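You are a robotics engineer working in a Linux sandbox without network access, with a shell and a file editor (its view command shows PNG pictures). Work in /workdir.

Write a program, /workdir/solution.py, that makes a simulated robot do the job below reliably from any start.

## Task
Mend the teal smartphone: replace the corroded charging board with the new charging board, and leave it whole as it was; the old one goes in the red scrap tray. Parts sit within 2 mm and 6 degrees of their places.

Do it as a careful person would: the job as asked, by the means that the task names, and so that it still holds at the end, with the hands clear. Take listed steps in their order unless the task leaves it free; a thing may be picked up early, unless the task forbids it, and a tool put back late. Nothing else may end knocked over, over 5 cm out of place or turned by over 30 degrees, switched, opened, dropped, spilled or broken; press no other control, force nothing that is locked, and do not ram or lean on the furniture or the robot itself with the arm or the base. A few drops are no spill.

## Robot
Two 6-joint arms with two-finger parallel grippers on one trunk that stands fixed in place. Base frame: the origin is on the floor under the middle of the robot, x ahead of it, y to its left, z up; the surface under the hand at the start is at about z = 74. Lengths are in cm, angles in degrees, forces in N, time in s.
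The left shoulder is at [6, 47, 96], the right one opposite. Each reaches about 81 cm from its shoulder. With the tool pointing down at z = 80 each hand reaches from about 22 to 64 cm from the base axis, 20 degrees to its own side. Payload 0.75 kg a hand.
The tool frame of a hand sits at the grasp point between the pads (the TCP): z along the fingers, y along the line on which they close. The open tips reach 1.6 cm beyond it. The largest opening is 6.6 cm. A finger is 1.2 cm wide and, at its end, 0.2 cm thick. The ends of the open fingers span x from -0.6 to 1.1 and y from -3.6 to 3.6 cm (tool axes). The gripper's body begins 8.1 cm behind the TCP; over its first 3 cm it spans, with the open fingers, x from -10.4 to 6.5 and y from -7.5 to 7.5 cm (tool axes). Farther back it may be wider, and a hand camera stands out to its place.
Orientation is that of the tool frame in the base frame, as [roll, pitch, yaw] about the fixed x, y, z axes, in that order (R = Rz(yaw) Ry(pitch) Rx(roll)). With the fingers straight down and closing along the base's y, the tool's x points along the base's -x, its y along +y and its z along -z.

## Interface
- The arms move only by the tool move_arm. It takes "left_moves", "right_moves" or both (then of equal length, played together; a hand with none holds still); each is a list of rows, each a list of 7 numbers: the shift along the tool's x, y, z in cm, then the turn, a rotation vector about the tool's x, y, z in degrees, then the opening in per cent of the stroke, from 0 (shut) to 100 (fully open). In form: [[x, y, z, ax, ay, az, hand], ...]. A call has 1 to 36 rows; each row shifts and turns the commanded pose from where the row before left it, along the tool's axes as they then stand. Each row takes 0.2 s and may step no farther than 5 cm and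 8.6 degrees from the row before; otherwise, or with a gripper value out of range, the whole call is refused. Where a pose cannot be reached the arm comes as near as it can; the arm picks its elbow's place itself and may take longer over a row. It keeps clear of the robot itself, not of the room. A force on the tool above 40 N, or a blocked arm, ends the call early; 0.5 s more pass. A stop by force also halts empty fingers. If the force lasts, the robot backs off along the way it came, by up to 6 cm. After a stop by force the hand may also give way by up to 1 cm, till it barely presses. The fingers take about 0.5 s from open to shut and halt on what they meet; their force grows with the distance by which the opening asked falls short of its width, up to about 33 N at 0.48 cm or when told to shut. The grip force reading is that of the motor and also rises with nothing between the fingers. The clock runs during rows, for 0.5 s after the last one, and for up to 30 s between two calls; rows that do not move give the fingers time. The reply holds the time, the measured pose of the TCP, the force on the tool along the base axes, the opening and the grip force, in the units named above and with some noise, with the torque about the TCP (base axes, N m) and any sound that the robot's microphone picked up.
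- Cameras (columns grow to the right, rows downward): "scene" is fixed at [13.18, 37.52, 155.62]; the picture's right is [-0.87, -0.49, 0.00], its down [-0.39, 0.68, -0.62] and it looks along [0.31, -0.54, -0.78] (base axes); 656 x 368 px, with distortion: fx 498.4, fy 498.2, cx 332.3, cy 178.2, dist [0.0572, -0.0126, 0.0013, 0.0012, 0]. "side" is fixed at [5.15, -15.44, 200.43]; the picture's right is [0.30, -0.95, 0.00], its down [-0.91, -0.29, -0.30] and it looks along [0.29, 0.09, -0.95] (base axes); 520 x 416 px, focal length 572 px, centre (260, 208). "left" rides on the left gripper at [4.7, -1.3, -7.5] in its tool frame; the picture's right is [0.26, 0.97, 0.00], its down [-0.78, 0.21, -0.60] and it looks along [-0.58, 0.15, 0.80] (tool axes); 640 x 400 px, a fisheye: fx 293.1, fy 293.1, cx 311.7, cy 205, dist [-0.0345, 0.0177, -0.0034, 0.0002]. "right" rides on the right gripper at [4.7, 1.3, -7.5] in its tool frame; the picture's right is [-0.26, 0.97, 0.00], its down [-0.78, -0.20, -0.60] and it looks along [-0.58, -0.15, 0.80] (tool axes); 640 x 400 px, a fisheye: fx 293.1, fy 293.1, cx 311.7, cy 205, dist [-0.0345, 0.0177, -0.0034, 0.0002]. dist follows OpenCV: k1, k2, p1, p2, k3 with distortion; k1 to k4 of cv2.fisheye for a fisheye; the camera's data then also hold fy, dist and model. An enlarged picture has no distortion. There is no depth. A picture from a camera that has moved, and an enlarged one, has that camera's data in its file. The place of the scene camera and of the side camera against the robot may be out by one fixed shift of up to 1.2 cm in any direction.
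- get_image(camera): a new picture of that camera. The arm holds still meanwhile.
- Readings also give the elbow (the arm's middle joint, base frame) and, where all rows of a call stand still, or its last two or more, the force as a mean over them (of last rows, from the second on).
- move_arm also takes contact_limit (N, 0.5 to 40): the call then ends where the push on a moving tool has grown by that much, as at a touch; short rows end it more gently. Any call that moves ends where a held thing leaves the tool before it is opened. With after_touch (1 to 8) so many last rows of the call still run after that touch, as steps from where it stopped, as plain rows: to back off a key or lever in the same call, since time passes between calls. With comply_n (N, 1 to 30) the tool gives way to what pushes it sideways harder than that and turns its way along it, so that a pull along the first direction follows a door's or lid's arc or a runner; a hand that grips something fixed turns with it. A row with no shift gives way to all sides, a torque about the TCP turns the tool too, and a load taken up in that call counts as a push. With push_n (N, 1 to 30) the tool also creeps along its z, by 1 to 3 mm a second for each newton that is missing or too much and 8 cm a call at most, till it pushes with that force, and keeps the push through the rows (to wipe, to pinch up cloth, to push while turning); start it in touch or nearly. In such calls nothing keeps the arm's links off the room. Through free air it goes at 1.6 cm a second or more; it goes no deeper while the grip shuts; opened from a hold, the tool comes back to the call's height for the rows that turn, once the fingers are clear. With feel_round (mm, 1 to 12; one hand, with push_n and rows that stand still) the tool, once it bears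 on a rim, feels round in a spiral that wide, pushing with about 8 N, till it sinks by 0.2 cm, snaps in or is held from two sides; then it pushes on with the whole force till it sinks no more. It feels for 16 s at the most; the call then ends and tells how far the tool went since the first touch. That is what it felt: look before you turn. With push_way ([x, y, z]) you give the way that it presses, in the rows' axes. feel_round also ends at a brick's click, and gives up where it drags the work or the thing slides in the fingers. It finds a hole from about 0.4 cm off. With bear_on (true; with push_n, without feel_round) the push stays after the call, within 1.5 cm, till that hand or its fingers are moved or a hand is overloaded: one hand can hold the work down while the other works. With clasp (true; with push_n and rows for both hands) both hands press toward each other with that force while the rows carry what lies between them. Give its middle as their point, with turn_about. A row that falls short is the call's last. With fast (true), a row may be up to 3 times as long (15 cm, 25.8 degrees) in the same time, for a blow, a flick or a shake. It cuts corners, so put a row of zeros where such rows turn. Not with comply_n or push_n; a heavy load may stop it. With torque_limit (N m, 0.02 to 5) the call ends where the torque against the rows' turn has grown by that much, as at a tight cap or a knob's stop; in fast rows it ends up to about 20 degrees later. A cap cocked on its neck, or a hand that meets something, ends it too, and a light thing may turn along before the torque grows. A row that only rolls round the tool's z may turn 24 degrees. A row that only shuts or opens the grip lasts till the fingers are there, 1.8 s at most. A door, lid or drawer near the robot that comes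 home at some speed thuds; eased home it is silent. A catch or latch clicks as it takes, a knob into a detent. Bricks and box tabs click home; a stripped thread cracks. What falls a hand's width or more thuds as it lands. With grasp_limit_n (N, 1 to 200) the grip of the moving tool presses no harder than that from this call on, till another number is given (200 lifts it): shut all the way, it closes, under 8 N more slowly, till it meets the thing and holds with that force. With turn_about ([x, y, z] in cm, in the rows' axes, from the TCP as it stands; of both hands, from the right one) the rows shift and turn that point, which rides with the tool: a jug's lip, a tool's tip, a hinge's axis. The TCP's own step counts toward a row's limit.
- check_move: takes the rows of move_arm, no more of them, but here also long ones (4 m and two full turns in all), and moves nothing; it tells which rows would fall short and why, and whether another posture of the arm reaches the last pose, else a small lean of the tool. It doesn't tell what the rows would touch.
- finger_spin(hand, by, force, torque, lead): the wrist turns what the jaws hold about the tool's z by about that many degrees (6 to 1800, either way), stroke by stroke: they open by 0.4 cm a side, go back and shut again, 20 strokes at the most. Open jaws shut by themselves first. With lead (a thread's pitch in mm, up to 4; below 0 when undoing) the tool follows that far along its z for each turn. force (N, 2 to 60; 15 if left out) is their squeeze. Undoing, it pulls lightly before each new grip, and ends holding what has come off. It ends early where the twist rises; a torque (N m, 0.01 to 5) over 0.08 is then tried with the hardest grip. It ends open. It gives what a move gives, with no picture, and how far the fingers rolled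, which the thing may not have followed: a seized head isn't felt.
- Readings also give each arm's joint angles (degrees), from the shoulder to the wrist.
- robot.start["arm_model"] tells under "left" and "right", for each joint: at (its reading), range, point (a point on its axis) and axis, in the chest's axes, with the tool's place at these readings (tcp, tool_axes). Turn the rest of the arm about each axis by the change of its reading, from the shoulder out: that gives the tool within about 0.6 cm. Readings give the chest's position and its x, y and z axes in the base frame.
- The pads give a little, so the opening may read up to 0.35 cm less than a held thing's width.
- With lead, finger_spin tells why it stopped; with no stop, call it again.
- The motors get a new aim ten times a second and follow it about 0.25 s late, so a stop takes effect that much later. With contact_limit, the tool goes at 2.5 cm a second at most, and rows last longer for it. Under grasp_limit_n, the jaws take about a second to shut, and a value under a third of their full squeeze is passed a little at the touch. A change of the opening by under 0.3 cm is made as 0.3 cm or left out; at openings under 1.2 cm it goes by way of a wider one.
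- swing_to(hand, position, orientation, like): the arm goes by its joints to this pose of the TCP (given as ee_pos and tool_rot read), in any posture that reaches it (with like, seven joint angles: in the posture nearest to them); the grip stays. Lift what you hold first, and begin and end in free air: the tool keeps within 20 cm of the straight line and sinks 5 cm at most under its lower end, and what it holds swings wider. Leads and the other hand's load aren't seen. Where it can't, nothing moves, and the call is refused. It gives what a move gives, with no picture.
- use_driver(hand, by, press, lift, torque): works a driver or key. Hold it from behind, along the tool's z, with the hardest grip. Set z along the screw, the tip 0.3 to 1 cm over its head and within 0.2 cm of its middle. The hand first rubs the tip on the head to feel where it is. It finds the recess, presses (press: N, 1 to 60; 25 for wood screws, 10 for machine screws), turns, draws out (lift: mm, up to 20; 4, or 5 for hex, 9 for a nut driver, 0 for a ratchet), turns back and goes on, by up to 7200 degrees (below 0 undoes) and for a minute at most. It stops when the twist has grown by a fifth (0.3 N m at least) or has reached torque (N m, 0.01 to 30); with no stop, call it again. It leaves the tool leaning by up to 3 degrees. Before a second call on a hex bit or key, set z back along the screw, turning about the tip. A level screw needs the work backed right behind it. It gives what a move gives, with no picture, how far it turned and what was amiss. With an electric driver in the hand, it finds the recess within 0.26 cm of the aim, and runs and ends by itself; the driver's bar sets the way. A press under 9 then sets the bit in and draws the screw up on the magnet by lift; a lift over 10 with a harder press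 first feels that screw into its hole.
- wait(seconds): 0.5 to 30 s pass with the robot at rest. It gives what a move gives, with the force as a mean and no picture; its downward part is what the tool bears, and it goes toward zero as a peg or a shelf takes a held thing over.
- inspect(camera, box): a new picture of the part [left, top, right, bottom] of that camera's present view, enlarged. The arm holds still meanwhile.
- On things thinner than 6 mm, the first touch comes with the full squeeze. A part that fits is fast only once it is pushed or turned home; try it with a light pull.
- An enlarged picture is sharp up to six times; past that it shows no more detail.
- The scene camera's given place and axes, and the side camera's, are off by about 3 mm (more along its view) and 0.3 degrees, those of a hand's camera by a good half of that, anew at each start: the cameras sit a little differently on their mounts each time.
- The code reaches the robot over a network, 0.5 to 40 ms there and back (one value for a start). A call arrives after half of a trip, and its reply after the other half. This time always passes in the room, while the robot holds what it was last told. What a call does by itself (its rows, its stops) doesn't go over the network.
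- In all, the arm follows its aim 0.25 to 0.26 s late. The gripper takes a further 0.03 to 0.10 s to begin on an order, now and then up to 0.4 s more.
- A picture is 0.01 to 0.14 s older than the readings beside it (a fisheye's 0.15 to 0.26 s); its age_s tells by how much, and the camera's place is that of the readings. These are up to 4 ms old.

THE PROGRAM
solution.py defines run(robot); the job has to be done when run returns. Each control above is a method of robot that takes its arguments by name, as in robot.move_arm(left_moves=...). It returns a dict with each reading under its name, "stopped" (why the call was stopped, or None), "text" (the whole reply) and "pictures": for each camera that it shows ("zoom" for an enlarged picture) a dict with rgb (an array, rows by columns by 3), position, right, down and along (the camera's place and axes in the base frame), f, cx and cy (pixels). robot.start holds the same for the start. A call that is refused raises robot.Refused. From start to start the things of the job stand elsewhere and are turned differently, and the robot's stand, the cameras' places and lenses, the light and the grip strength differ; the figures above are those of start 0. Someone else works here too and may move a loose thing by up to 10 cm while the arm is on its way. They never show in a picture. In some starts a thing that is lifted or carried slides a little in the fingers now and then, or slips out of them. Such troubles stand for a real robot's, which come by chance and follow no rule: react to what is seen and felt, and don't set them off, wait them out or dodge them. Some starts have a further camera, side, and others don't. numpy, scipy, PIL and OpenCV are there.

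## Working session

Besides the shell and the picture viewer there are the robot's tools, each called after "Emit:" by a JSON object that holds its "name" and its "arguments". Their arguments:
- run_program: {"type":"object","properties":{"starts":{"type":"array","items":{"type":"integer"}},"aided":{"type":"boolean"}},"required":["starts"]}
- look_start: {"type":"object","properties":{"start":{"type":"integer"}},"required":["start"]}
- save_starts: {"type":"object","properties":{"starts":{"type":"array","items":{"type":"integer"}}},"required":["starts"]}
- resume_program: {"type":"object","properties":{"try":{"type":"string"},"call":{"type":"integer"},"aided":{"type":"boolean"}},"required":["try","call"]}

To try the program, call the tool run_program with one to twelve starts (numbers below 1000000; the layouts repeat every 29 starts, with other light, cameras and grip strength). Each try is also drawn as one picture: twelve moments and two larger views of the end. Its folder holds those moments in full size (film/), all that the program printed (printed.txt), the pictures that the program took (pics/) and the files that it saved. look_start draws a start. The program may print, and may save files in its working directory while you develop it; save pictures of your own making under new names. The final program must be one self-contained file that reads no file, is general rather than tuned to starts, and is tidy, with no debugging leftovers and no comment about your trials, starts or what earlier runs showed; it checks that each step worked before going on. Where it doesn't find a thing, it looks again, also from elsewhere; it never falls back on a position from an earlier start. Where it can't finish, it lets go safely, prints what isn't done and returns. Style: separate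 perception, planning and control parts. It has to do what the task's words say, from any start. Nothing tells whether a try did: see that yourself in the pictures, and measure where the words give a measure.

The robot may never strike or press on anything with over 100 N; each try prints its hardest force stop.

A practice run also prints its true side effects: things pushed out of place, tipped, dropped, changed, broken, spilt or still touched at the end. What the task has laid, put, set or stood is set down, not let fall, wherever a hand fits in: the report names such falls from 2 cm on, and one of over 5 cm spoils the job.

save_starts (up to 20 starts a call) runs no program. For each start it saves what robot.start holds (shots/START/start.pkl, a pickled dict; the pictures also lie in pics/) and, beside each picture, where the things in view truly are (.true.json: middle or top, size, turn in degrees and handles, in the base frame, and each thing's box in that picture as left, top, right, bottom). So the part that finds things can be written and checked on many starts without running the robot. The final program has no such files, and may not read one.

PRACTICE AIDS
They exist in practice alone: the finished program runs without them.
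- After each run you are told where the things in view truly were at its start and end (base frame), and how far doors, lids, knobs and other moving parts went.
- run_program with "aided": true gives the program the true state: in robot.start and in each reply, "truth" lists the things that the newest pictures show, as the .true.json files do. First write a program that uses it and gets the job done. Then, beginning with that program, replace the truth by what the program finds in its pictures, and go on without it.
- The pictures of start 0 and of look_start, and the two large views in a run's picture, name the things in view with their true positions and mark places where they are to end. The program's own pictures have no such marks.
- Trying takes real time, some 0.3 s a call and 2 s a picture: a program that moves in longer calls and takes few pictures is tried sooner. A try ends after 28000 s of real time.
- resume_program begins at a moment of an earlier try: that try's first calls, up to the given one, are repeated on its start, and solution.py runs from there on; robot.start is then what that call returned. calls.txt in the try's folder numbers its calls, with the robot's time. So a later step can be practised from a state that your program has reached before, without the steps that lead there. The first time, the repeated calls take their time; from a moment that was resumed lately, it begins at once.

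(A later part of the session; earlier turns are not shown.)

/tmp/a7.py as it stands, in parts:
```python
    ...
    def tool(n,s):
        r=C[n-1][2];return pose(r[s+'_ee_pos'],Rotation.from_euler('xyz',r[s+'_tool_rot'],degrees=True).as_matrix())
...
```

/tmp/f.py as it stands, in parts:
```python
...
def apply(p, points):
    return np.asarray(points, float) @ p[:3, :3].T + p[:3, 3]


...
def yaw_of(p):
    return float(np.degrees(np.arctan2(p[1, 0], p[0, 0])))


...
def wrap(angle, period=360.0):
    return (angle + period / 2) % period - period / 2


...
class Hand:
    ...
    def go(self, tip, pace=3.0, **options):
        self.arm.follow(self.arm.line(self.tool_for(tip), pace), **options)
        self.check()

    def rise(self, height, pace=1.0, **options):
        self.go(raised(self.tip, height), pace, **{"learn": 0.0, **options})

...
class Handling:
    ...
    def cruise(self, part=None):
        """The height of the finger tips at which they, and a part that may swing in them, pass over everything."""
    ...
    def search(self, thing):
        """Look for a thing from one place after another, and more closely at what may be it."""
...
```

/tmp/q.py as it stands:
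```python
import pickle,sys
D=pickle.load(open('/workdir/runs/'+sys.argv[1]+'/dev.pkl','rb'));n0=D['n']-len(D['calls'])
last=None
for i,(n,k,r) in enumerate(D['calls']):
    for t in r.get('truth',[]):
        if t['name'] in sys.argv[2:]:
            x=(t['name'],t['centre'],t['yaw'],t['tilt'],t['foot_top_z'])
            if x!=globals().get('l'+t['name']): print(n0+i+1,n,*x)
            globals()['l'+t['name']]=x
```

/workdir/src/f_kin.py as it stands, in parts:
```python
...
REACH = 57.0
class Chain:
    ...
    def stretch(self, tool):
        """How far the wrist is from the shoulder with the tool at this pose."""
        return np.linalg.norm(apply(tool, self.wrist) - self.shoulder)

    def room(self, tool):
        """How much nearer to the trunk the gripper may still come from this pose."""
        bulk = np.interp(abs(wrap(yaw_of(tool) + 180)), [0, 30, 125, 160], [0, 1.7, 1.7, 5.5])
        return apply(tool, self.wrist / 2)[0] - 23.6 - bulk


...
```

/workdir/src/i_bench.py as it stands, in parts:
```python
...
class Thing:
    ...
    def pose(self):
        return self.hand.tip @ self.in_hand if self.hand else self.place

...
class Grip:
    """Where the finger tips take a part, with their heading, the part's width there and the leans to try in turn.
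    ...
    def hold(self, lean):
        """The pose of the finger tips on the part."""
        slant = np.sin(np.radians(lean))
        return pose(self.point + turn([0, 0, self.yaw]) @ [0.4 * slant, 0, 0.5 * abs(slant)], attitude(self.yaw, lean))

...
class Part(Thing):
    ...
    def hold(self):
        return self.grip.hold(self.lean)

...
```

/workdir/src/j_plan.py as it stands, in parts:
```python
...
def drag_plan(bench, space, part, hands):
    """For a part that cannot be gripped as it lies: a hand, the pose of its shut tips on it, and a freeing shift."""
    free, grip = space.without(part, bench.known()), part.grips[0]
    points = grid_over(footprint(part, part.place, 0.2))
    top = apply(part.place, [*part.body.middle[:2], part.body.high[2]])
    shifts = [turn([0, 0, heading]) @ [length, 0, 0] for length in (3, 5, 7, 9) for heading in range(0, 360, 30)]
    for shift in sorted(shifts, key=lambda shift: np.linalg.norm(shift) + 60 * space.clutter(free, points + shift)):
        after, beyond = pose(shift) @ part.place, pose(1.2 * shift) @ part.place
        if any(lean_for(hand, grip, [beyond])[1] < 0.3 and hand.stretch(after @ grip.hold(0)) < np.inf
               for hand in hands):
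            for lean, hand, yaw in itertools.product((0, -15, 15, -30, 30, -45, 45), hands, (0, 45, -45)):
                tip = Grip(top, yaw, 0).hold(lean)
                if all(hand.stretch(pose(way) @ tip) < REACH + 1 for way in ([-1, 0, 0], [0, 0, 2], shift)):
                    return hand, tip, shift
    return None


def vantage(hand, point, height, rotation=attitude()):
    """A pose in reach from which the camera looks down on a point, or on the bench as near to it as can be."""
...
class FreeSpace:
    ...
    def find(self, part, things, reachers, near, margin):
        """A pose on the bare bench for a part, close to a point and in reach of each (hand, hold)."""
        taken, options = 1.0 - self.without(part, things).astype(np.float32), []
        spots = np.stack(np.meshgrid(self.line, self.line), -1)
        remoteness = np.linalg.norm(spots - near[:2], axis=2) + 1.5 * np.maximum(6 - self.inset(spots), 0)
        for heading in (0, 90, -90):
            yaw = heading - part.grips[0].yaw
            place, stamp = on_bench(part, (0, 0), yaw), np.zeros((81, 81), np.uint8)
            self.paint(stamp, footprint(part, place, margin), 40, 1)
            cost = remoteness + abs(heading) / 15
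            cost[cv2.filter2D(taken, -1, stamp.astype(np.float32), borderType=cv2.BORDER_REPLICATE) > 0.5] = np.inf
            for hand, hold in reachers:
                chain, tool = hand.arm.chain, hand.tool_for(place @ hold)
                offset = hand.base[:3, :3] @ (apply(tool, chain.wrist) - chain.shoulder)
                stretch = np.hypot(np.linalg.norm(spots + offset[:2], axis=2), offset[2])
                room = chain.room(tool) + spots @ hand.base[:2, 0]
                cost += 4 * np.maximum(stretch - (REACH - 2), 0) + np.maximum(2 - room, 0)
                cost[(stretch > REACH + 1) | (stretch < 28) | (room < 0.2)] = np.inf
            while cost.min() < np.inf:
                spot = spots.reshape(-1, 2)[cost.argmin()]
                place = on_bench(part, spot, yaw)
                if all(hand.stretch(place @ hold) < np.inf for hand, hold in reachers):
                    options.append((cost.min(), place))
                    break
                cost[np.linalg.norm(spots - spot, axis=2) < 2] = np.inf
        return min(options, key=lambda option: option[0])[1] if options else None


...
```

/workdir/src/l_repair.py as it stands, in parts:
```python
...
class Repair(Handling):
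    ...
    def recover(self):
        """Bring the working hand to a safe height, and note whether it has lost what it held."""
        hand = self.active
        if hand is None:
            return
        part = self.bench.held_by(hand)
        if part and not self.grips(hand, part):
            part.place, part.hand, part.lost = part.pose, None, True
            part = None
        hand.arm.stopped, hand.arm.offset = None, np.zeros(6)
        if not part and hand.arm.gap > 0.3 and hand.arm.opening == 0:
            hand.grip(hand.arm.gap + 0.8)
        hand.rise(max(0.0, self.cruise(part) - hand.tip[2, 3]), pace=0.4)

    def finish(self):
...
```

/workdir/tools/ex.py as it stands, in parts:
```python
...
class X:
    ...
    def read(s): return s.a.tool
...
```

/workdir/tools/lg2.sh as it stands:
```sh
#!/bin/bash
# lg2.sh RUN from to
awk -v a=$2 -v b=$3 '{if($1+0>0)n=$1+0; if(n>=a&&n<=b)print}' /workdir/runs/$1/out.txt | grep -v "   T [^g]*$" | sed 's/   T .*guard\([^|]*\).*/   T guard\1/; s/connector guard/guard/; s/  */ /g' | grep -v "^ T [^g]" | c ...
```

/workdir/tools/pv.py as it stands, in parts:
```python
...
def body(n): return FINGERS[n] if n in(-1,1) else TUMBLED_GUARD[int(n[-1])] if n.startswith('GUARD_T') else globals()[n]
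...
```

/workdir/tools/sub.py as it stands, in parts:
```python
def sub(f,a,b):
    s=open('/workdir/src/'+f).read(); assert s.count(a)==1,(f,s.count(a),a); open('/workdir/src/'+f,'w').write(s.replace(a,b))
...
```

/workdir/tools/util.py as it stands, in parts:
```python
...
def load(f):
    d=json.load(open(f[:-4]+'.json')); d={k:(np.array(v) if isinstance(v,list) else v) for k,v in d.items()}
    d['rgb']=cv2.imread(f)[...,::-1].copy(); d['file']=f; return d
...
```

Emit:
{"name": "run_program", "arguments": {"starts": [2099], "aided": true}}

```text
start 2099: the program ran to its end; ended at 10 s after 167 calls; force stops 0; side effects: none; picture: runs/068_start2099/film.png
truly, at the start (base frame, cm): new charging board middle [43.0, 8.0, 75.3], turned -90.0 degrees; smartphone frame middle [48.8, -4.5, 76.0], turned -90.0 degrees; teal back cover middle [48.8, -4.5, 76.3], turned -90.0 degrees; scrap top [52.9, 8.0, 74.4], turned 126.0 degrees; display module middle [45.5, -31.2, 75.3], turned -90.0 degrees; earpiece capsule middle [45.5, -37.3, 75.3], turned -90.0 degrees; red scrap tray middle [52.9, 8.0, 75.1], turned 126.0 degrees; round loudspeaker middle [56.0, -31.2, 75.4], turned -90.0 degrees; white torch lamp middle [45.5, -42.0, 75.4], turned -90.0 degrees
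truly, at the end (base frame, cm): new charging board middle [43.0, 8.0, 75.3], turned -90.0 degrees; smartphone frame middle [48.8, -4.5, 76.0], turned -90.0 degrees; teal back cover middle [48.8, -4.5, 76.3], turned -90.0 degrees; scrap top [52.9, 8.0, 74.4], turned 126.0 degrees; earpiece capsule middle [45.5, -37.3, 75.3], turned -90.0 degrees; white torch lamp middle [45.5, -42.0, 75.4], turned -90.0 degrees; display module middle [45.5, -31.2, 75.3], turned -90.0 degrees; rubber keypad middle [45.5, -48.0, 75.4], turned -90.0 degrees; round loudspeaker middle [56.0, -31.2, 75.4], turned -90.0 degrees; grey chassis middle [58.0, -39.0, 75.7], turned -90.0 degrees; front housing middle [58.0, -48.0, 75.6], turned -90.0 degrees; red scrap tray middle [52.9, 8.0, 75.1], turned 126.0 degrees; green main board middle [58.0, -68.0, 75.3], turned -90.0 degrees
[-4.37695394e-03  5.84249901e-03 -1.99715635e+01]
(0.0, 74.3, 0, 0, 0, "left hand would fall short: row 2 (row 2: the arm would meet the robot's body; short by 10.0 cm and 0.0 degrees; no clear posture reaches the last pose from here)") (0.0, 74.3, 0, 0, -45, 'left hand would fall short: row 1, 2 (row 1: joint 2 at its end (1 is at the shoulder); short by 3.3 cm and 3.0 degrees; no clear posture reaches the last pose from here)')
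```

```bash
cd /workdir; python3 - <<'E'
import pickle,re
o=pickle.load(open('runs/068_start2099/probe.pkl','rb'))
import collections
T=collections.OrderedDict()
for op,z,y,yaw,lean,t in o:
    m=re.search(r'\(row (\d): (.*?); short by ([\d.]+) cm and ([\d.]+)',t)
    s='ok' if not m else (f"{10+float(m[3]):.1f}" if m[1]=='2' else 'R1')+('' if 'body' in m[2] else '['+m[2][:7]+']')
    T.setdefault((op,z,y,yaw),[]).append(s)
for k,v in T.items(): print(k,v)
E
python3 - <<'E'
import pickle
D=pickle.load(open('/workdir/shots/0/start.pkl','rb'));print(D['arm_model']['left']['range'])
E
```

```text
(0.0, 74.3, 0, 0) ['20.0', '18.3', '17.5', 'R1[joint 2]', 'R1[joint 2]']
(0.0, 74.3, 0, 45) ['23.6', '22.3', '21.1', '20.1', '19.7']
(0.0, 74.3, 0, -45) ['23.6', '22.3', 'R1[joint 2]', 'R1[joint 2]', 'R1[joint 2]']
(0.0, 74.3, 0, 90) ['23.6', '25.1', '25.1', '25.2', '25.1']
(0.0, 74.3, 0, -90) ['23.6', '25.1', 'R1[joint 2]', 'R1[joint 2]', 'R1[joint 2]']
(0.0, 74.3, 8, 0) ['22.6', '18.2', '17.3', '16.9', 'R1[joint 2]']
(0.0, 74.3, 8, 45) ['23.5', '22.2', '21.1', '20.0', '19.7']
(0.0, 74.3, 8, -45) ['23.5', '22.4', '21.1', 'R1[joint 2]', 'R1[joint 2]']
(0.0, 74.3, 8, 90) ['23.6', '25.1', '25.1', '25.2', '25.2']
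(0.0, 74.3, 8, -90) ['23.6', '25.1', '25.1', 'R1[joint 2]', 'R1[joint 2]']
(0.0, 74.3, 16, 0) ['22.8', '18.3', '17.3', '16.7', '15.9']
(0.0, 74.3, 16, 45) ['23.5', '22.2', '21.1', '20.0', '19.5']
(0.0, 74.3, 16, -45) ['23.5', '22.2', '21.1', '20.2', 'R1[joint 2]']
(0.0, 74.3, 16, 90) ['23.6', '25.1', '25.1', '25.3', '25.2']
(0.0, 74.3, 16, -90) ['23.6', '25.1', '25.1', '25.2', '25.1']
(0.0, 74.3, 24, 0) ['22.9', '18.2', '17.2', '16.6', '15.8']
(0.0, 74.3, 24, 45) ['23.6', '22.2', '21.1', '20.0', '19.5']
(0.0, 74.3, 24, -45) ['23.5', '22.2', '21.1', '20.0', '19.5']
(0.0, 74.3, 24, 90) ['24.9', '25.1', '25.1', '25.2', '25.1']
(0.0, 74.3, 24, -90) ['24.1', '25.1', '25.1', '25.2', '25.1']
(0.0, 74.3, -8, 0) ['20.1', 'R1[joint 2]', 'R1[joint 2]', 'R1[joint 2]', 'R1[joint 2]']
(0.0, 74.3, -8, 45) ['23.6', '22.2', '21.1', '20.2', '19.7']
(0.0, 74.3, -8, -45) ['R1[joint 2]', 'R1[joint 2]', 'R1[joint 2]', 'R1[joint 2]', 'R1[joint 2]']
(0.0, 74.3, -8, 90) ['23.6', '25.1', '25.1', '25.2', '25.1']
(0.0, 74.3, -8, -90) ['R1[joint 2]', 'R1[joint 2]', 'R1[joint 2]', 'R1[joint 2]', 'R1[joint 2]']
(0.0, 79.0, 0, 0) ['18.8', '18.1', '18.1', 'R1[joint 2]', 'R1[joint 2]']
(0.0, 79.0, 16, 0) ['18.9', '18.2', '18.1', '18.1', '18.0']
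(100.0, 74.3, 0, 0) ['20.0', '18.3', '17.5', 'R1[joint 2]', 'R1[joint 2]']
(100.0, 74.3, 0, 45) ['23.6', '22.3', '21.1', '20.1', '19.7']
(100.0, 74.3, 0, -45) ['23.6', '22.3', 'R1[joint 2]', 'R1[joint 2]', 'R1[joint 2]']
(100.0, 74.3, 0, 90) ['23.6', '25.1', '25.1', '25.2', '25.1']
(100.0, 74.3, 0, -90) ['23.6', '25.1', 'R1[joint 2]', 'R1[joint 2]', 'R1[joint 2]']
(100.0, 79.0, 0, 0) ['18.8', '18.1', '18.1', 'R1[joint 2]', 'R1[joint 2]']
[[-175.0, 175.0], [-104.0, 70.0], [0.0, 0.0], [2.0, 178.0], [-175.0, 175.0], [-105.0, 126.0], [-175.0, 175.0]]
```

```bash
cd /workdir; cat > /tmp/spots.py <<'E'
import glob,re,pickle,numpy as np,collections,sys
X=collections.defaultdict(list)
for d in sorted(glob.glob('/workdir/runs/0[3-9]*_start*')):
    if int(d.split('/')[-1][:3])<39: continue
    try: t=open(d+'/out.txt').read();D=pickle.load(open(d+'/dev.pkl','rb'))
    except Exception: continue
    if D['origin'] is None or 'CYCLE' in t or 'INJECT' in t: continue
    o=D['origin']
    for m in re.finditer(r'lies ([a-z ]+) \[\s*(\S+)\s+(\S+)',t):
        X[m[1]].append((float(m[2])+o[0],float(m[3])+o[1]))
    for m in re.finditer(r'(\d+) drag (.*?)\|',t): print(d[-13:],m[0])
for k,v in X.items():
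    v=np.array(v);print(k,len(v),'x pct',np.percentile(v[:,0],[0,10,25,50,75,100]).round(1),'y',np.percentile(v[:,1],[0,50,100]).round(1))
E
python3 /tmp/spots.py; cat tools/plans.py | head -40; cat tools/hook_edge.py
```

```text
042_start2001 358 drag link cable [-1.5 -2.6  0. ] |
042_start2021 300 drag link cable [-2.6  1.5  0. ] |
054_start2061 322 drag link cable [ 6.06 -3.5   0.  ] |
055_start2072 779 drag back cover [7. 0. 0.] |
067_start2093 484 drag link cable [-1.5 -2.6  0. ] |
back cover 90 x pct [28.9 29.2 29.3 31.7 31.8 36.8] y [-20.8  -8.    5.7]
charging coil 83 x pct [25.3 29.  30.6 34.9 36.8 50.9] y [-31.7  -6.6  18.2]
connector guard 82 x pct [24.6 26.4 26.8 30.7 33.2 42.9] y [-34.8  -1.6  25.7]
loudspeaker 82 x pct [24.3 26.8 28.3 32.7 33.2 45.8] y [-25.2  -5.8  25.6]
battery 78 x pct [27.  29.7 31.2 31.6 35.7 45. ] y [-24.7  -0.   19.4]
link cable 82 x pct [25.9 27.7 28.9 29.5 30.5 45.6] y [-30.6 -14.   25.4]
corroded board 118 x pct [27.8 32.  36.1 48.3 53.4 56.3] y [-7.2  7.6 20.1]
new board 27 x pct [30.6 30.6 30.8 36.3 36.6 37. ] y [-0.   0.9  6.2]
"""plans.py SRC RUNGLOB : grip plans for the parts outside the phone, from the checkpoints"""
import sys,glob,pickle,time,os
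for f in sorted(glob.glob(sys.argv[1]+'/[a-y]_*.py')): exec(compile(open(f).read(),f,'exec'))
def log(*a): pass
def truth(*a): pass
src=open('/workdir/tools/dev.py').read();exec(src[src.index('class Pk'):src.index('def run(')])
for d in sorted(glob.glob('/workdir/runs/'+sys.argv[2])):
    for i in range(8,15):
        if not os.path.exists(f'{d}/s{i}.pkl'): continue
        u=Upk(open(f'{d}/s{i}.pkl','rb'));u.robot=None;job=u.load()[0];b=job.bench;part=[b.new,*b.stack][i-8]
        t=time.time();c,p=grip_plan(b,part,job.hands,job.hands,[b.frame.place])
        print(os.path.basename(d),i,round(c,1),p and (p[0].side,part.grips.index(p[1]),int(p[2]),p[3]),file=sys.stdout)
        if time.time()-t>2: print('slow',time.time()-t,file=sys.stderr)
import sys
_G=Hand.travel.__globals__;_G['TRIES']=4
_rng=np.random.default_rng(int(abs(job.robot.start['left_ee_pos'][0]*1000+job.robot.start['right_ee_pos'][1]*77)));_done=set()
def _drop(self,part):
    hand,B=part.hand,self.bench;_done.add(part.name);size=(part.body.high-part.body.low)[:2].min()
    for _ in range(200):
        o=[B.holder]*4+[t for t in(B.stack[-1],B.tray,B.mat,B.pad) if t is not part and t in B.known() and not t.hand and not t.seated];t=o[_rng.integers(len(o))]
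        k=_rng.integers(2);s=_rng.choice([-1,1]);p=t.body.low+_rng.random(3)*(t.body.high-t.body.low)
        p[k]=t.body.middle[k]+s*((t.body.high-t.body.low)[k]/2+_rng.uniform(-0.1,0.45)*size);p=apply(t.pose,p)
        tip=pose([*p[:2],0],yaw=_rng.uniform(-20,20))@pose(-part.middle*[1,1,0])@hand.tip;tip[2,3]=self.cruise(part)
        if hand.stretch(tip)<REACH and np.linalg.norm(p[:2]-part.middle[:2])<16 and p[0]<6: break
    hand.rise(max(0,tip[2,3]-hand.tip[2,3]));path=hand.arm.line(hand.tool_for(tip),2.0)
    if len(path)>1: hand.arm.follow(path[:-1],learn=0.0)
    hand.arm.opening=min(100.,100*(part.grip.width+0.5)/STROKE);hand.arm.follow(path[-1:],learn=0.0,rest=2);hand.grip(0,hand.squeeze)
    raise Trouble(f'INJECTED slip of the {part.name}')
_park,_out,_att,_tipfor=Repair.park,Repair.take_out,Repair.attempt,Repair.tip_for
def park(self,part,others=()):
    if part.name not in _done: _drop(self,part)
    return _park(self,part,others)
def tip_for(self,part,*a):
    if part.name not in _done: _drop(self,part)
    return _tipfor(self,part,*a)
def take_out(self,part):
    self.find(part)
    if not part.hand and part.name in _done and (tilt_of(part.place)>4 or part.middle[2]>-0.7): self.take(part,self.hands,[])
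    return _out(self,part)
def attempt(self,step,*a):
    try: _att(self,step,*a)
    except Trouble as t:
        P('GAVE UP',t);self.recover()
        if a and a[0].hand: self.unload()
Repair.park,Repair.take_out,Repair.attempt,Repair.tip_for=park,take_out,attempt,tip_for
```

```bash
cd /workdir; python3 - <<'E'
exec(open('tools/sub.py').read())
sub('f_kin.py','''        """How much nearer to the trunk the gripper may still come from this pose."""
        bulk = np.interp(abs(wrap(yaw_of(tool) + 180)), [0, 30, 125, 160], [0, 1.7, 1.7, 5.5])
        return apply(tool, self.wrist / 2)[0] - 23.6 - bulk
''','''        """How much nearer to the trunk the gripper's body and its fingers may still come from this pose."""
        askew = abs(wrap(yaw_of(tool) + 180))
        return min(apply(tool, self.wrist / 2)[0] - np.interp(askew, [0, 30, 125, 160], [23.6, 25.3, 25.3, 29.1]),
                   tool[0, 3] - np.interp(askew, [0, 45], [19.5, 21.2]))
''')
sub('j_plan.py','''            for lean, hand, yaw in itertools.product((0, -15, 15, -30, 30, -45, 45), hands, (0, 45, -45)):
                tip = Grip(top, yaw, 0).hold(lean)
                if all(hand.stretch(pose(way) @ tip) < REACH + 1 for way in ([-1, 0, 0], [0, 0, 2], shift)):
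''','''            to_rim = shift / np.abs(2 * shift @ part.place[:3, :3] / (part.body.high - part.body.low)).max()
            for share, lean, hand, yaw in itertools.product((0, 0.5), (0, -15, 15, -30, 30, 45), hands, (0, 45, -45)):
                tip = Grip(top + share * to_rim, yaw, 0).hold(lean)
                if all(hand.stretch(pose(way) @ tip) < REACH + 1 for way in ([-0.5, 0, 0], [0, 0, 2], shift)):
''')
sub('j_plan.py','''                cost += 4 * np.maximum(stretch - (REACH - 2), 0) + np.maximum(2 - room, 0)
''','''                cost += 4 * np.maximum(stretch - (REACH - 2), 0)
                cost += np.maximum(2 - room, 0) if part.wide else 2 * np.maximum(6 - room, 0)
''')
sub('l_repair.py','''        hand.rise(max(0.0, self.cruise(part) - hand.tip[2, 3]), pace=0.4)
''','''        height = max(hand.tip[2, 3], self.cruise(part))
        if hand.arm.chain.room(hand.arm.tool) < 0.5:
            hand.go(vantage(hand, hand.tip[:3, 3], height, hand.tip[:3, :3]), pace=0.4, learn=0.0)
        hand.rise(height - hand.tip[2, 3], pace=0.4)
''')
E
tools/lg2.sh 067_start2097 565 870 | grep -v "fit#" | cut -c1-170 | head -120
```

```text
565 seat charging coil [ 0.21 0. 0.1 0.09 0.52 -0.13] ~ [ 0.01 -0.02 1. ]
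568 seat charging coil [ 0.21 -0. 0.11 0.13 0.6 -0.2 ] ~ [-0.04 -0.04 0.36] ~ [-0.07 0.02 0.32]
575 side 180.0 1 [ 0.03 -0.01 0.02] 0.06 0.47
578 side 90.0 2 [ 0. -0.01 0.01] 0.2 0.24
578 check charging coil True 0.0 ~ [-0.01 -0.01 0.06]
===== 14 fit the back cover call 578 real 1201 cpu 65
582 resembles back cover 0.94
586 resembles back cover 0.82
586 pick back cover 1.07 [-0.03 -0.04 -0.98] | r tip [-18.53 -3.39 -0.07] F [-1. -0. 7.] gap 6.56 off [0.5 0.4]
588 touch 0.07 | r tip [-18.63 -3.45 -1.27] F [-5. -9. 9.] gap 6.53 off [1.3 0.2]
591 eased 0.03 [ 0.04 -0.07 0.27] | r tip [-18.62 -3.43 -1.24] F [-0. 4. -5.] gap 6.56 off [-1. 0.3]
592 grip 15 0 1.4 [ 0.03 -0.06 0.25] | r tip [-18.61 -3.42 -1.22] F [2. 4. 1.] gap 5.71 off [-1. 0.3]
593 lift 0.45 [ 0.06 -0.01 0.52]
594 lift 1.0 [ 0.02 -0.06 1.03]
598 seat back cover [ 0.13 0. 0.2 -0.06 -0.05 -0.12] ~ [-0.32 -0.02 2.77]
602 seat back cover [ 0.16 -0. 0.2 -0.24 -0.15 -0.12] ~ [-0.08 0.08 0.82]
607 seat back cover [ 0.16 -0. 0.2 -0.29 -0.15 -0.08] ~ [0.03 0. 0.34] ~ [0.02 0.01 0.35]
614 side 180.0 1 [0.07 0.01 0.19] 0.22 0.73
614 check back cover True 0.0 ~ [0.07 0.01 0.19]
623 press 15 [ 0.01 -0.11 0.15] | r tip [ 0.31 -0.11 1.66] F [ -9. -10. 11.] gap 0.0 off [1.4 0.5]
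624 bear 1.5 | r tip [ 0.31 -0.11 1.65] F [ 7. 9. 17.] gap 0.0 off [1.9 0.9]
625 bear 2.1 | r tip [ 0.32 -0.11 1.65] F [-13. -14. 18.] gap 0.0 off [2.6 1. ]
626 bear 2.7 | r tip [ 0.33 -0.1 1.64] F [-4. -5. 24.] gap 0.0 off [3.3 1. ]
627 bear 3.3 | r tip [ 0.34 -0.1 1.61] F [ 4. 5. 28.] gap 0.0 off [3.7 1.4]
628 bear 3.9 | r tip [ 0.34 -0.1 1.62] F [-18. -18. 30.] gap 0.0 off [4.2 2. ]
629 !! ['stopped in row 3 (right hand): the force on the tool passed its limit at 40 N (the readings are from after the stop); the
629 bear 4.5 | r tip [ 0.4 -0.07 1.71] F [8. 9. 1.] gap 0.0 off [ 0. -0.]
629 pressed [ 0.1 -0.07 0.2 ]
639 press 15 [-0.08 -0.12 0.2 ] | r tip [ 0.22 -0.12 1.71] F [-16. -18. 6.] gap 0.0 off [ 1.5 -0.4]
640 bear 1.5 | r tip [ 0.24 -0.12 1.68] F [-1. -1. 12.] gap 0.0 off [1.9 0.8]
641 bear 2.1 | r tip [ 0.24 -0.13 1.67] F [ 3. 3. 18.] gap 0.0 off [2.6 0.9]
642 bear 2.7 | r tip [ 0.25 -0.13 1.67] F [ 1. 1. 20.] gap 0.0 off [3.1 1.1]
643 bear 3.3 | r tip [ 0.25 -0.13 1.66] F [-8. -8. 24.] gap 0.0 off [3.7 1.3]
644 bear 3.9 | r tip [ 0.25 -0.13 1.63] F [10. 13. 29.] gap 0.0 off [4.4 1.4]
645 bear 4.5 | r tip [ 0.26 -0.13 1.63] F [-3. -2. 32.] gap 0.0 off [5. 1.6]
645 pressed [-0.04 -0.13 0.12]
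646 TROUBLE the back cover did not snap home
654 pick back cover 1.07 [-0.1 0.03 -0.96] | r tip [-1.43 0.01 1.96] F [-2. -1. 6.] gap 6.6 off [0.8 0.4]
658 pick back cover 0.0 [-0. -0.05 0.03] | r tip [-1.43 -0.05 0.96] F [ 8. 8. -3.] gap 6.6 off [-0.7 0.2]
659 relaxed [ 0.01 -0.06 0.03]
660 grip 15 0 0.8 [ 0.01 -0.03 0.03] | r tip [-1.44 -0.03 0.96] F [ 3. 4. -1.] gap 5.72 off [-0.6 0.2]
661 lift 0.45 [-0.03 -0.03 0.37]
662 lift 1.0 [ 0.01 -0.03 1.08]
662 spot back cover [-17. 0. -0.92] 0.0 1
666 spot check back cover 5784 0 0
670 set back cover -0.06 | r tip [-18.43 -0.26 -1.07] F [ -6. -13. 11.] gap 5.72 off [ 1.7 -0.1]
676 resembles back cover 0.86
676 lies back cover [-16.94 -0.2 -0.89] 0.65 0.31
680 side 180.0 1 [ 0.02 -0.01 0.03] 0.06 0.37
683 side 90.0 2 [-0. -0.02 0.02] 0.14 0.36
683 check charging coil True 0.0 ~ [-0.01 -0.01 0.06]
687 resembles back cover 0.94
691 resembles back cover 0.76
691 pick back cover 1.07 [-0.03 -0.06 -1. ] | r tip [-18.38 -0.41 -0.07] F [0. 3. 5.] gap 6.6 off [0.8 0.2]
693 touch 0.1 | r tip [-18.41 -0.5 -1.26] F [-4. -8. 11.] gap 6.58 off [1.6 0.1]
696 eased 0.02 [-0.15 -0.19 0.26] | r tip [-18.44 -0.53 -1.24] F [ 2. 6. -7.] gap 6.6 off [-0.9 0.2]
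697 grip 15 0 1.4 [-0.15 -0.19 0.24] | r tip [-18.44 -0.53 -1.22] F [ 4. 6. -1.] gap 5.72 off [-0.9 0.2]
698 lift 0.45 [ 0. -0.05 0.55]
699 lift 1.0 [-0.02 -0.03 1.06]
703 seat back cover [ 0.09 -0. 0.2 0.32 -0.09 0.53] ~ [-0.15 -0.02 2.7 ]
707 seat back cover [ 0.11 -0. 0.2 0.04 -0.21 0.57] ~ [-0.12 -0.09 0.7 ]
714 seat back cover [ 0.11 -0. 0.19 -0.12 -0.22 0.6 ] ~ [-0.01 -0.01 0.41] ~ [-0.01 0.01 0.43]
721 side 180.0 1 [0.22 0.01 0.14] 0.16 0.42
721 check back cover True 0.0 ~ [0.22 0.01 0.14]
721 TROUBLE the back cover did not drop into its seat
729 pick back cover 1.07 [-0.04 0.06 -1.1 ] | r tip [-1.19 0.07 2.13] F [3. 4. 4.] gap 6.6 off [ 1. -0.4]
732 pick back cover 0.0 [ 0.07 -0.01 0.07] | r tip [-1.3 0. 0.96] F [4. 5. 3.] gap 6.6 off [ 0.9 -0.2]
733 relaxed [ 0.02 -0.02 0.02]
734 grip 15 0 0.8 [0.17 0.01 0.03] | r tip [-1.4 0.02 1. ] F [-0. 1. 3.] gap 5.71 off [ 0.1 -0.1]
735 lift 0.45 [-0.11 -0.18 0.23]
736 lift 1.0 [-0.09 -0.13 0.97]
739 seat back cover [ 0.04 0. 0.01 -0.2 -0.16 -0.22] ~ [-0.08 -0.04 3.13]
742 seat back cover [ 0.06 0. 0.01 -0.39 -0.21 -0.17] ~ [-0.14 0.04 0.75]
749 seat back cover [ 0.06 0. 0.01 -0.45 -0.24 -0.15] ~ [-0.1 -0.06 0.47]
756 seat back cover [ 0.06 0. 0.01 -0.49 -0.23 -0.13] ~ [-0.03 -0.1 0.29]
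763 seat back cover [ 0.06 0. 0.01 -0.5 -0.26 -0.13] ~ [-0. 0.01 0.44] ~ [0.02 0.02 0.46]
770 side 180.0 1 [0.28 0.01 0.13] -0.32 0.67
770 check back cover True 0.0 ~ [0.28 0.01 0.13]
770 TROUBLE the back cover did not drop into its seat
778 pick back cover 1.07 [ 0.01 0.06 -1.1 ] | r tip [-1.14 0.08 2.13] F [4. 4. 4.] gap 6.6 off [ 0.9 -0.1]
782 pick back cover 0.0 [ 0.06 -0.05 0.05] | r tip [-1.21 -0.03 0.97] F [ -8. -10. 4.] gap 6.6 off [0.8 0.1]
783 relaxed [ 0.12 -0.02 0.08]
784 grip 15 0 0.8 [ 0.09 -0.05 0.08] | r tip [-1.24 -0.03 0.94] F [-11. -14. 0.] gap 5.71 off [ 0.1 -0. ]
785 lift 0.45 [-0.01 0.01 0.41]
786 lift 1.0 [-0.05 -0.04 0.85]
786 spot back cover [-17. 0. -0.92] 0.0 1
790 spot check back cover 5722 0 0
795 set back cover -0.04 | r tip [-18.57 -0.06 -1.11] F [-3. -4. 15.] gap 5.71 off [ 2. -0.]
801 resembles back cover 0.87
801 lies back cover [-16.92 0.04 -0.92] 0.15 0.15
805 side 180.0 1 [ 0.02 -0. 0.03] 0.08 0.35
808 side 90.0 2 [-0. -0.02 0.02] 0.15 0.4
808 check charging coil True 0.0 ~ [-0.01 -0. 0.06]
812 resembles back cover 0.94
816 resembles back cover 0.76
816 pick back cover 1.07 [-0.06 -0. -1.07] | r tip [-18.37 -0.08 0.02] F [-2. -2. 4.] gap 6.6 off [ 1. -0.1]
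819 touch 0.05 | r tip [-18.46 -0.16 -1.29] F [ -8. -14. 16.] gap 6.6 off [2. 0.2]
822 eased 0.04 [ 0.02 -0.09 0.24] | r tip [-18.47 -0.15 -1.25] F [-0. -1. -4.] gap 6.6 off [-0.6 0.1]
823 grip 15 0 1.4 [-0.01 -0.07 0.2 ] | r tip [-18.44 -0.13 -1.21] F [-1. -3. -0.] gap 5.71 off [-0.6 0.1]
824 lift 0.45 [-0.01 -0.06 0.34]
825 lift 1.0 [-0.01 -0.06 0.94]
829 seat back cover [ 0.11 -0. 0.2 0.26 -0.06 -0.11] ~ [-0.19 0.06 2.56]
833 seat back cover [ 0.11 -0. 0.21 0.12 -0.1 -0.08] ~ [-0.12 0.1 0.69]
840 seat back cover [ 0.11 -0. 0.21 0.05 -0.08 -0.05] ~ [0.12 0.04 0.41]
846 seat back cover [ 0.11 -0. 0.21 0.03 -0.1 -0.05] ~ [0.01 0. 0.45] ~ [0.01 0.02 0.47]
853 side 180.0 1 [-0.04 -0.02 0.12] 0.1 0.1
853 check back cover True 0.0 ~ [-0.04 -0.02 0.12]
861 press 15 [-0.11 -0.01 0.11] | r tip [ 0.19 -0.01 1.61] F [-7. -6. 7.] gap 0.0 off [ 1.5 -0.1]
862 bear 1.5 | r tip [ 0.21 -0.02 1.57] F [ 4. 7. 14.] gap 0.0 off [2.2 0.5]
863 bear 2.1 | r tip [ 0.22 -0.03 1.57] F [-14. -15. 18.] gap 0.0 off [2.6 1.1]
864 !! ['heard: snap'] None
864 bear 2.7 | r tip [0.24 0.02 1.48] F [-13. -13. 20.] gap 0.0 off [3.2 1.1]
864 pressed [-0.06 0.02 -0.03]
END call 865 real 1690
```

```bash
cd /workdir; python3 /tmp/q.py 067_start2097 "teal back cover" | tail -42; python3 /tmp/q.py 067_start2097 "smartphone frame" | tail -5; python3 /tmp/q.py 067_start2097 "charging coil" | tail -5
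```

```text
753 move_arm teal back cover [49.0, -4.5, 76.5] -90.0 0 [76.0, 77.1]
754 move_arm teal back cover [49.0, -4.6, 76.6] -90.0 1 [76.0, 77.1]
755 wait teal back cover [49.0, -4.6, 76.6] -90.0 1 [76.1, 77.2]
757 move_arm teal back cover [49.0, -4.6, 76.7] -90.0 1 [76.2, 77.2]
758 move_arm teal back cover [49.1, -4.3, 76.7] -90.0 0 [76.2, 77.2]
759 move_arm teal back cover [49.0, -4.5, 76.7] -90.0 1 [76.2, 77.2]
760 move_arm teal back cover [49.0, -4.5, 76.7] -90.0 1 [76.2, 77.3]
762 wait teal back cover [49.0, -4.5, 76.8] -90.0 1 [76.2, 77.3]
764 move_arm teal back cover [49.1, -4.5, 76.8] -90.0 0 [76.3, 77.3]
765 move_arm teal back cover [49.1, -4.5, 76.5] -90.0 1 [75.9, 77.0]
784 move_arm teal back cover [49.1, -4.6, 76.5] -90.0 1 [75.9, 77.0]
785 move_arm teal back cover [49.1, -4.6, 76.9] -90.0 1 [76.3, 77.4]
786 move_arm teal back cover [49.0, -4.6, 77.3] -90.0 1 [76.8, 77.9]
787 move_arm teal back cover [49.0, -4.7, 79.0] -90.0 1 [78.5, 79.6]
788 move_arm teal back cover [33.9, 3.4, 79.0] -90.0 1 [78.5, 79.5]
791 move_arm teal back cover [32.0, -4.3, 79.5] -90.0 0 [78.9, 80.0]
792 move_arm teal back cover [31.8, -4.7, 75.6] -90.0 1 [75.1, 76.1]
793 move_arm teal back cover [31.8, -4.3, 74.9] -90.0 0 [74.4, 75.4]
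794 move_arm teal back cover [31.7, -4.4, 74.5] -90.0 0 [74.0, 75.0]
796 move_arm teal back cover [31.8, -4.4, 74.6] -90.0 0 [74.1, 75.1]
797 move_arm teal back cover [31.8, -4.4, 74.5] -90.0 0 [74.0, 74.9]
823 move_arm teal back cover [31.8, -4.4, 74.5] -90.0 0 [74.0, 75.0]
824 move_arm teal back cover [31.8, -4.5, 74.9] -90.0 0 [74.4, 75.4]
825 move_arm teal back cover [31.9, -4.5, 75.5] -90.0 0 [75.0, 76.0]
826 move_arm teal back cover [31.8, -4.6, 79.1] -90.0 0 [78.7, 79.6]
827 move_arm teal back cover [48.6, -4.5, 78.9] -90.0 0 [78.4, 79.4]
830 move_arm teal back cover [48.7, -4.3, 77.3] -90.0 1 [76.7, 77.8]
831 move_arm teal back cover [48.7, -4.4, 77.1] -90.0 1 [76.5, 77.6]
832 wait teal back cover [48.7, -4.4, 77.0] -90.0 1 [76.5, 77.6]
834 move_arm teal back cover [48.7, -4.5, 76.8] -90.0 1 [76.2, 77.3]
835 move_arm teal back cover [48.8, -4.6, 76.8] -90.0 0 [76.3, 77.4]
836 move_arm teal back cover [48.9, -4.5, 76.8] -90.0 0 [76.3, 77.3]
837 move_arm teal back cover [48.8, -4.6, 76.8] -90.0 0 [76.3, 77.3]
838 move_arm teal back cover [48.9, -4.5, 76.8] -90.0 0 [76.3, 77.3]
839 wait teal back cover [48.9, -4.5, 76.8] -90.0 0 [76.2, 77.3]
841 move_arm teal back cover [48.8, -4.6, 76.7] -90.0 0 [76.2, 77.2]
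844 move_arm teal back cover [48.8, -4.5, 76.8] -90.0 0 [76.3, 77.2]
845 wait teal back cover [48.8, -4.5, 76.8] -90.0 0 [76.3, 77.3]
848 move_arm teal back cover [48.8, -4.5, 76.5] -90.0 0 [76.0, 76.9]
861 move_arm teal back cover [48.8, -4.5, 76.4] -90.0 0 [76.0, 76.9]
862 move_arm teal back cover [48.8, -4.5, 76.4] -90.0 0 [75.9, 76.9]
864 move_arm teal back cover [48.8, -4.5, 76.3] -90.0 0 [75.9, 76.8]
1 move_arm smartphone frame [48.8, -4.5, 76.0] -90.0 0 [75.4, 76.5]
564 wait charging coil [48.0, -4.5, 77.2] -90.0 0 [76.9, 77.5]
566 move_arm charging coil [47.9, -4.5, 76.7] -90.0 0 [76.4, 77.0]
567 wait charging coil [47.9, -4.5, 76.6] -90.0 0 [76.3, 76.9]
569 move_arm charging coil [47.9, -4.5, 76.6] -90.0 0 [76.3, 76.8]
570 move_arm charging coil [48.0, -4.5, 76.2] -90.0 0 [76.0, 76.5]
```

```bash
cd /workdir; cat > /tmp/cov.py <<'E'
import glob,re,numpy as np,sys
rows=[]
for d in sorted(glob.glob('/workdir/runs/0[3-9]*_start*')):
    if int(d.split('/')[-1][:3])<39: continue
    try: t=open(d+'/out.txt').read()
    except Exception: continue
    if '===== 14' not in t: continue
    t=t[t.index('===== 14'):]
    last=None
    for l in t.split('\n'):
        if 'seat back cover' in l: last=l
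        m=re.search(r'check back cover True (\S+) ~ \[(.*?)\]',l)
        if m:
            e=[float(x) for x in m[2].split()];h=[float(x) for x in re.search(r'\[(.*?)\]',last)[1].split()];f=[float(x) for x in re.findall(r'~ \[(.*?)\]',last)[-1].split()]
            rows.append([d[-13:],e,h,f,'?'])
        if 'grip' in l and rows is not None: lean=l.split()[2] if len(l.split())>2 else ''
        if rows and rows[-1][4]=='?':
            if 'heard: snap' in l or 'click' in l: rows[-1][4]='snap'+lean
            elif 'TROUBLE' in l: rows[-1][4]=l[-22:]+lean
E=np.array([r[1] for r in rows]);print(len(rows),E.mean(0),E.std(0))
for r in rows:
    if not r[4].startswith('snap') or abs(r[1][0])>0.09: print(r)
for lean in set(r[4] for r in rows if r[4].startswith('snap')):
    E=np.array([r[1] for r in rows if r[4]==lean]);print(lean,len(E),E.mean(0).round(2),E.std(0).round(2))
E
python3 /tmp/cov.py
```

```text
93 [ 0.03107527 -0.00064516  0.10892473] [0.07231149 0.02543414 0.03406074]
['/039_start156', [0.2, 0.03, 0.11], [0.08, 0.01, 0.15, -0.22, -0.09, 0.19], [0.02, 0.02, 0.5], 'not drop into its seat15']
['/039_start164', [0.18, -0.07, -0.1], [0.03, 0.0, 0.25, 0.09, -0.06, 0.03], [0.06, -0.03, 0.43], 'not drop into its seat0']
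['042_start2006', [0.32, 0.05, 0.15], [0.09, 0.0, 0.18, -0.62, 0.37, 0.08], [0.08, 0.03, 0.32], 'not drop into its seat15']
['042_start2019', [0.1, -0.03, 0.14], [0.15, -0.0, 0.18, 0.15, 0.77, -0.0], [0.01, 0.07, 0.49], 'over did not snap home15']
['042_start2019', [0.09, -0.01, 0.14], [0.04, 0.0, 0.05, -0.18, -0.02, 0.04], [0.07, 0.02, 0.27], 'over did not snap home15']
['043_start2019', [0.1, 0.03, 0.09], [0.23, -0.01, 0.15, 0.29, 0.36, 0.21], [0.0, -0.09, 0.32], 'snap15']
['045_start2019', [0.1, -0.03, 0.09], [0.12, -0.0, 0.19, 0.12, 0.99, -0.01], [-0.0, 0.05, 0.44], 'over did not snap home15']
['046_start2032', [0.1, -0.07, 0.1], [0.19, 0.0, 0.18, -0.43, 0.22, 0.32], [-0.01, 0.05, 0.33], 'snap15']
['054_start2064', [0.1, 0.03, 0.1], [-0.02, -0.0, 0.02, -0.48, -0.02, -0.96], [0.0, -0.02, 0.3], 'snap15']
['067_start2097', [0.07, 0.01, 0.19], [0.16, -0.0, 0.2, -0.29, -0.15, -0.08], [0.02, 0.01, 0.35], 'over did not snap home15']
['067_start2097', [0.22, 0.01, 0.14], [0.11, -0.0, 0.19, -0.12, -0.22, 0.6], [-0.01, 0.01, 0.43], 'not drop into its seat15']
['067_start2097', [0.28, 0.01, 0.13], [0.06, 0.0, 0.01, -0.5, -0.26, -0.13], [0.02, 0.02, 0.46], 'not drop into its seat15']
['067_start2100', [0.27, -0.07, 0.17], [-0.16, -0.0, 0.19, 0.07, -2.68, 0.15], [0.05, -0.06, 0.46], 'not drop into its seat15']
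snap10 3 [ 0.   -0.    0.11] [0.02 0.02 0.  ]
snap5 18 [-0.01 -0.01  0.09] [0.04 0.02 0.03]
snap0 16 [-0.01 -0.    0.1 ] [0.03 0.02 0.01]
snap15 46 [0.03 0.   0.12] [0.04 0.02 0.02]
```

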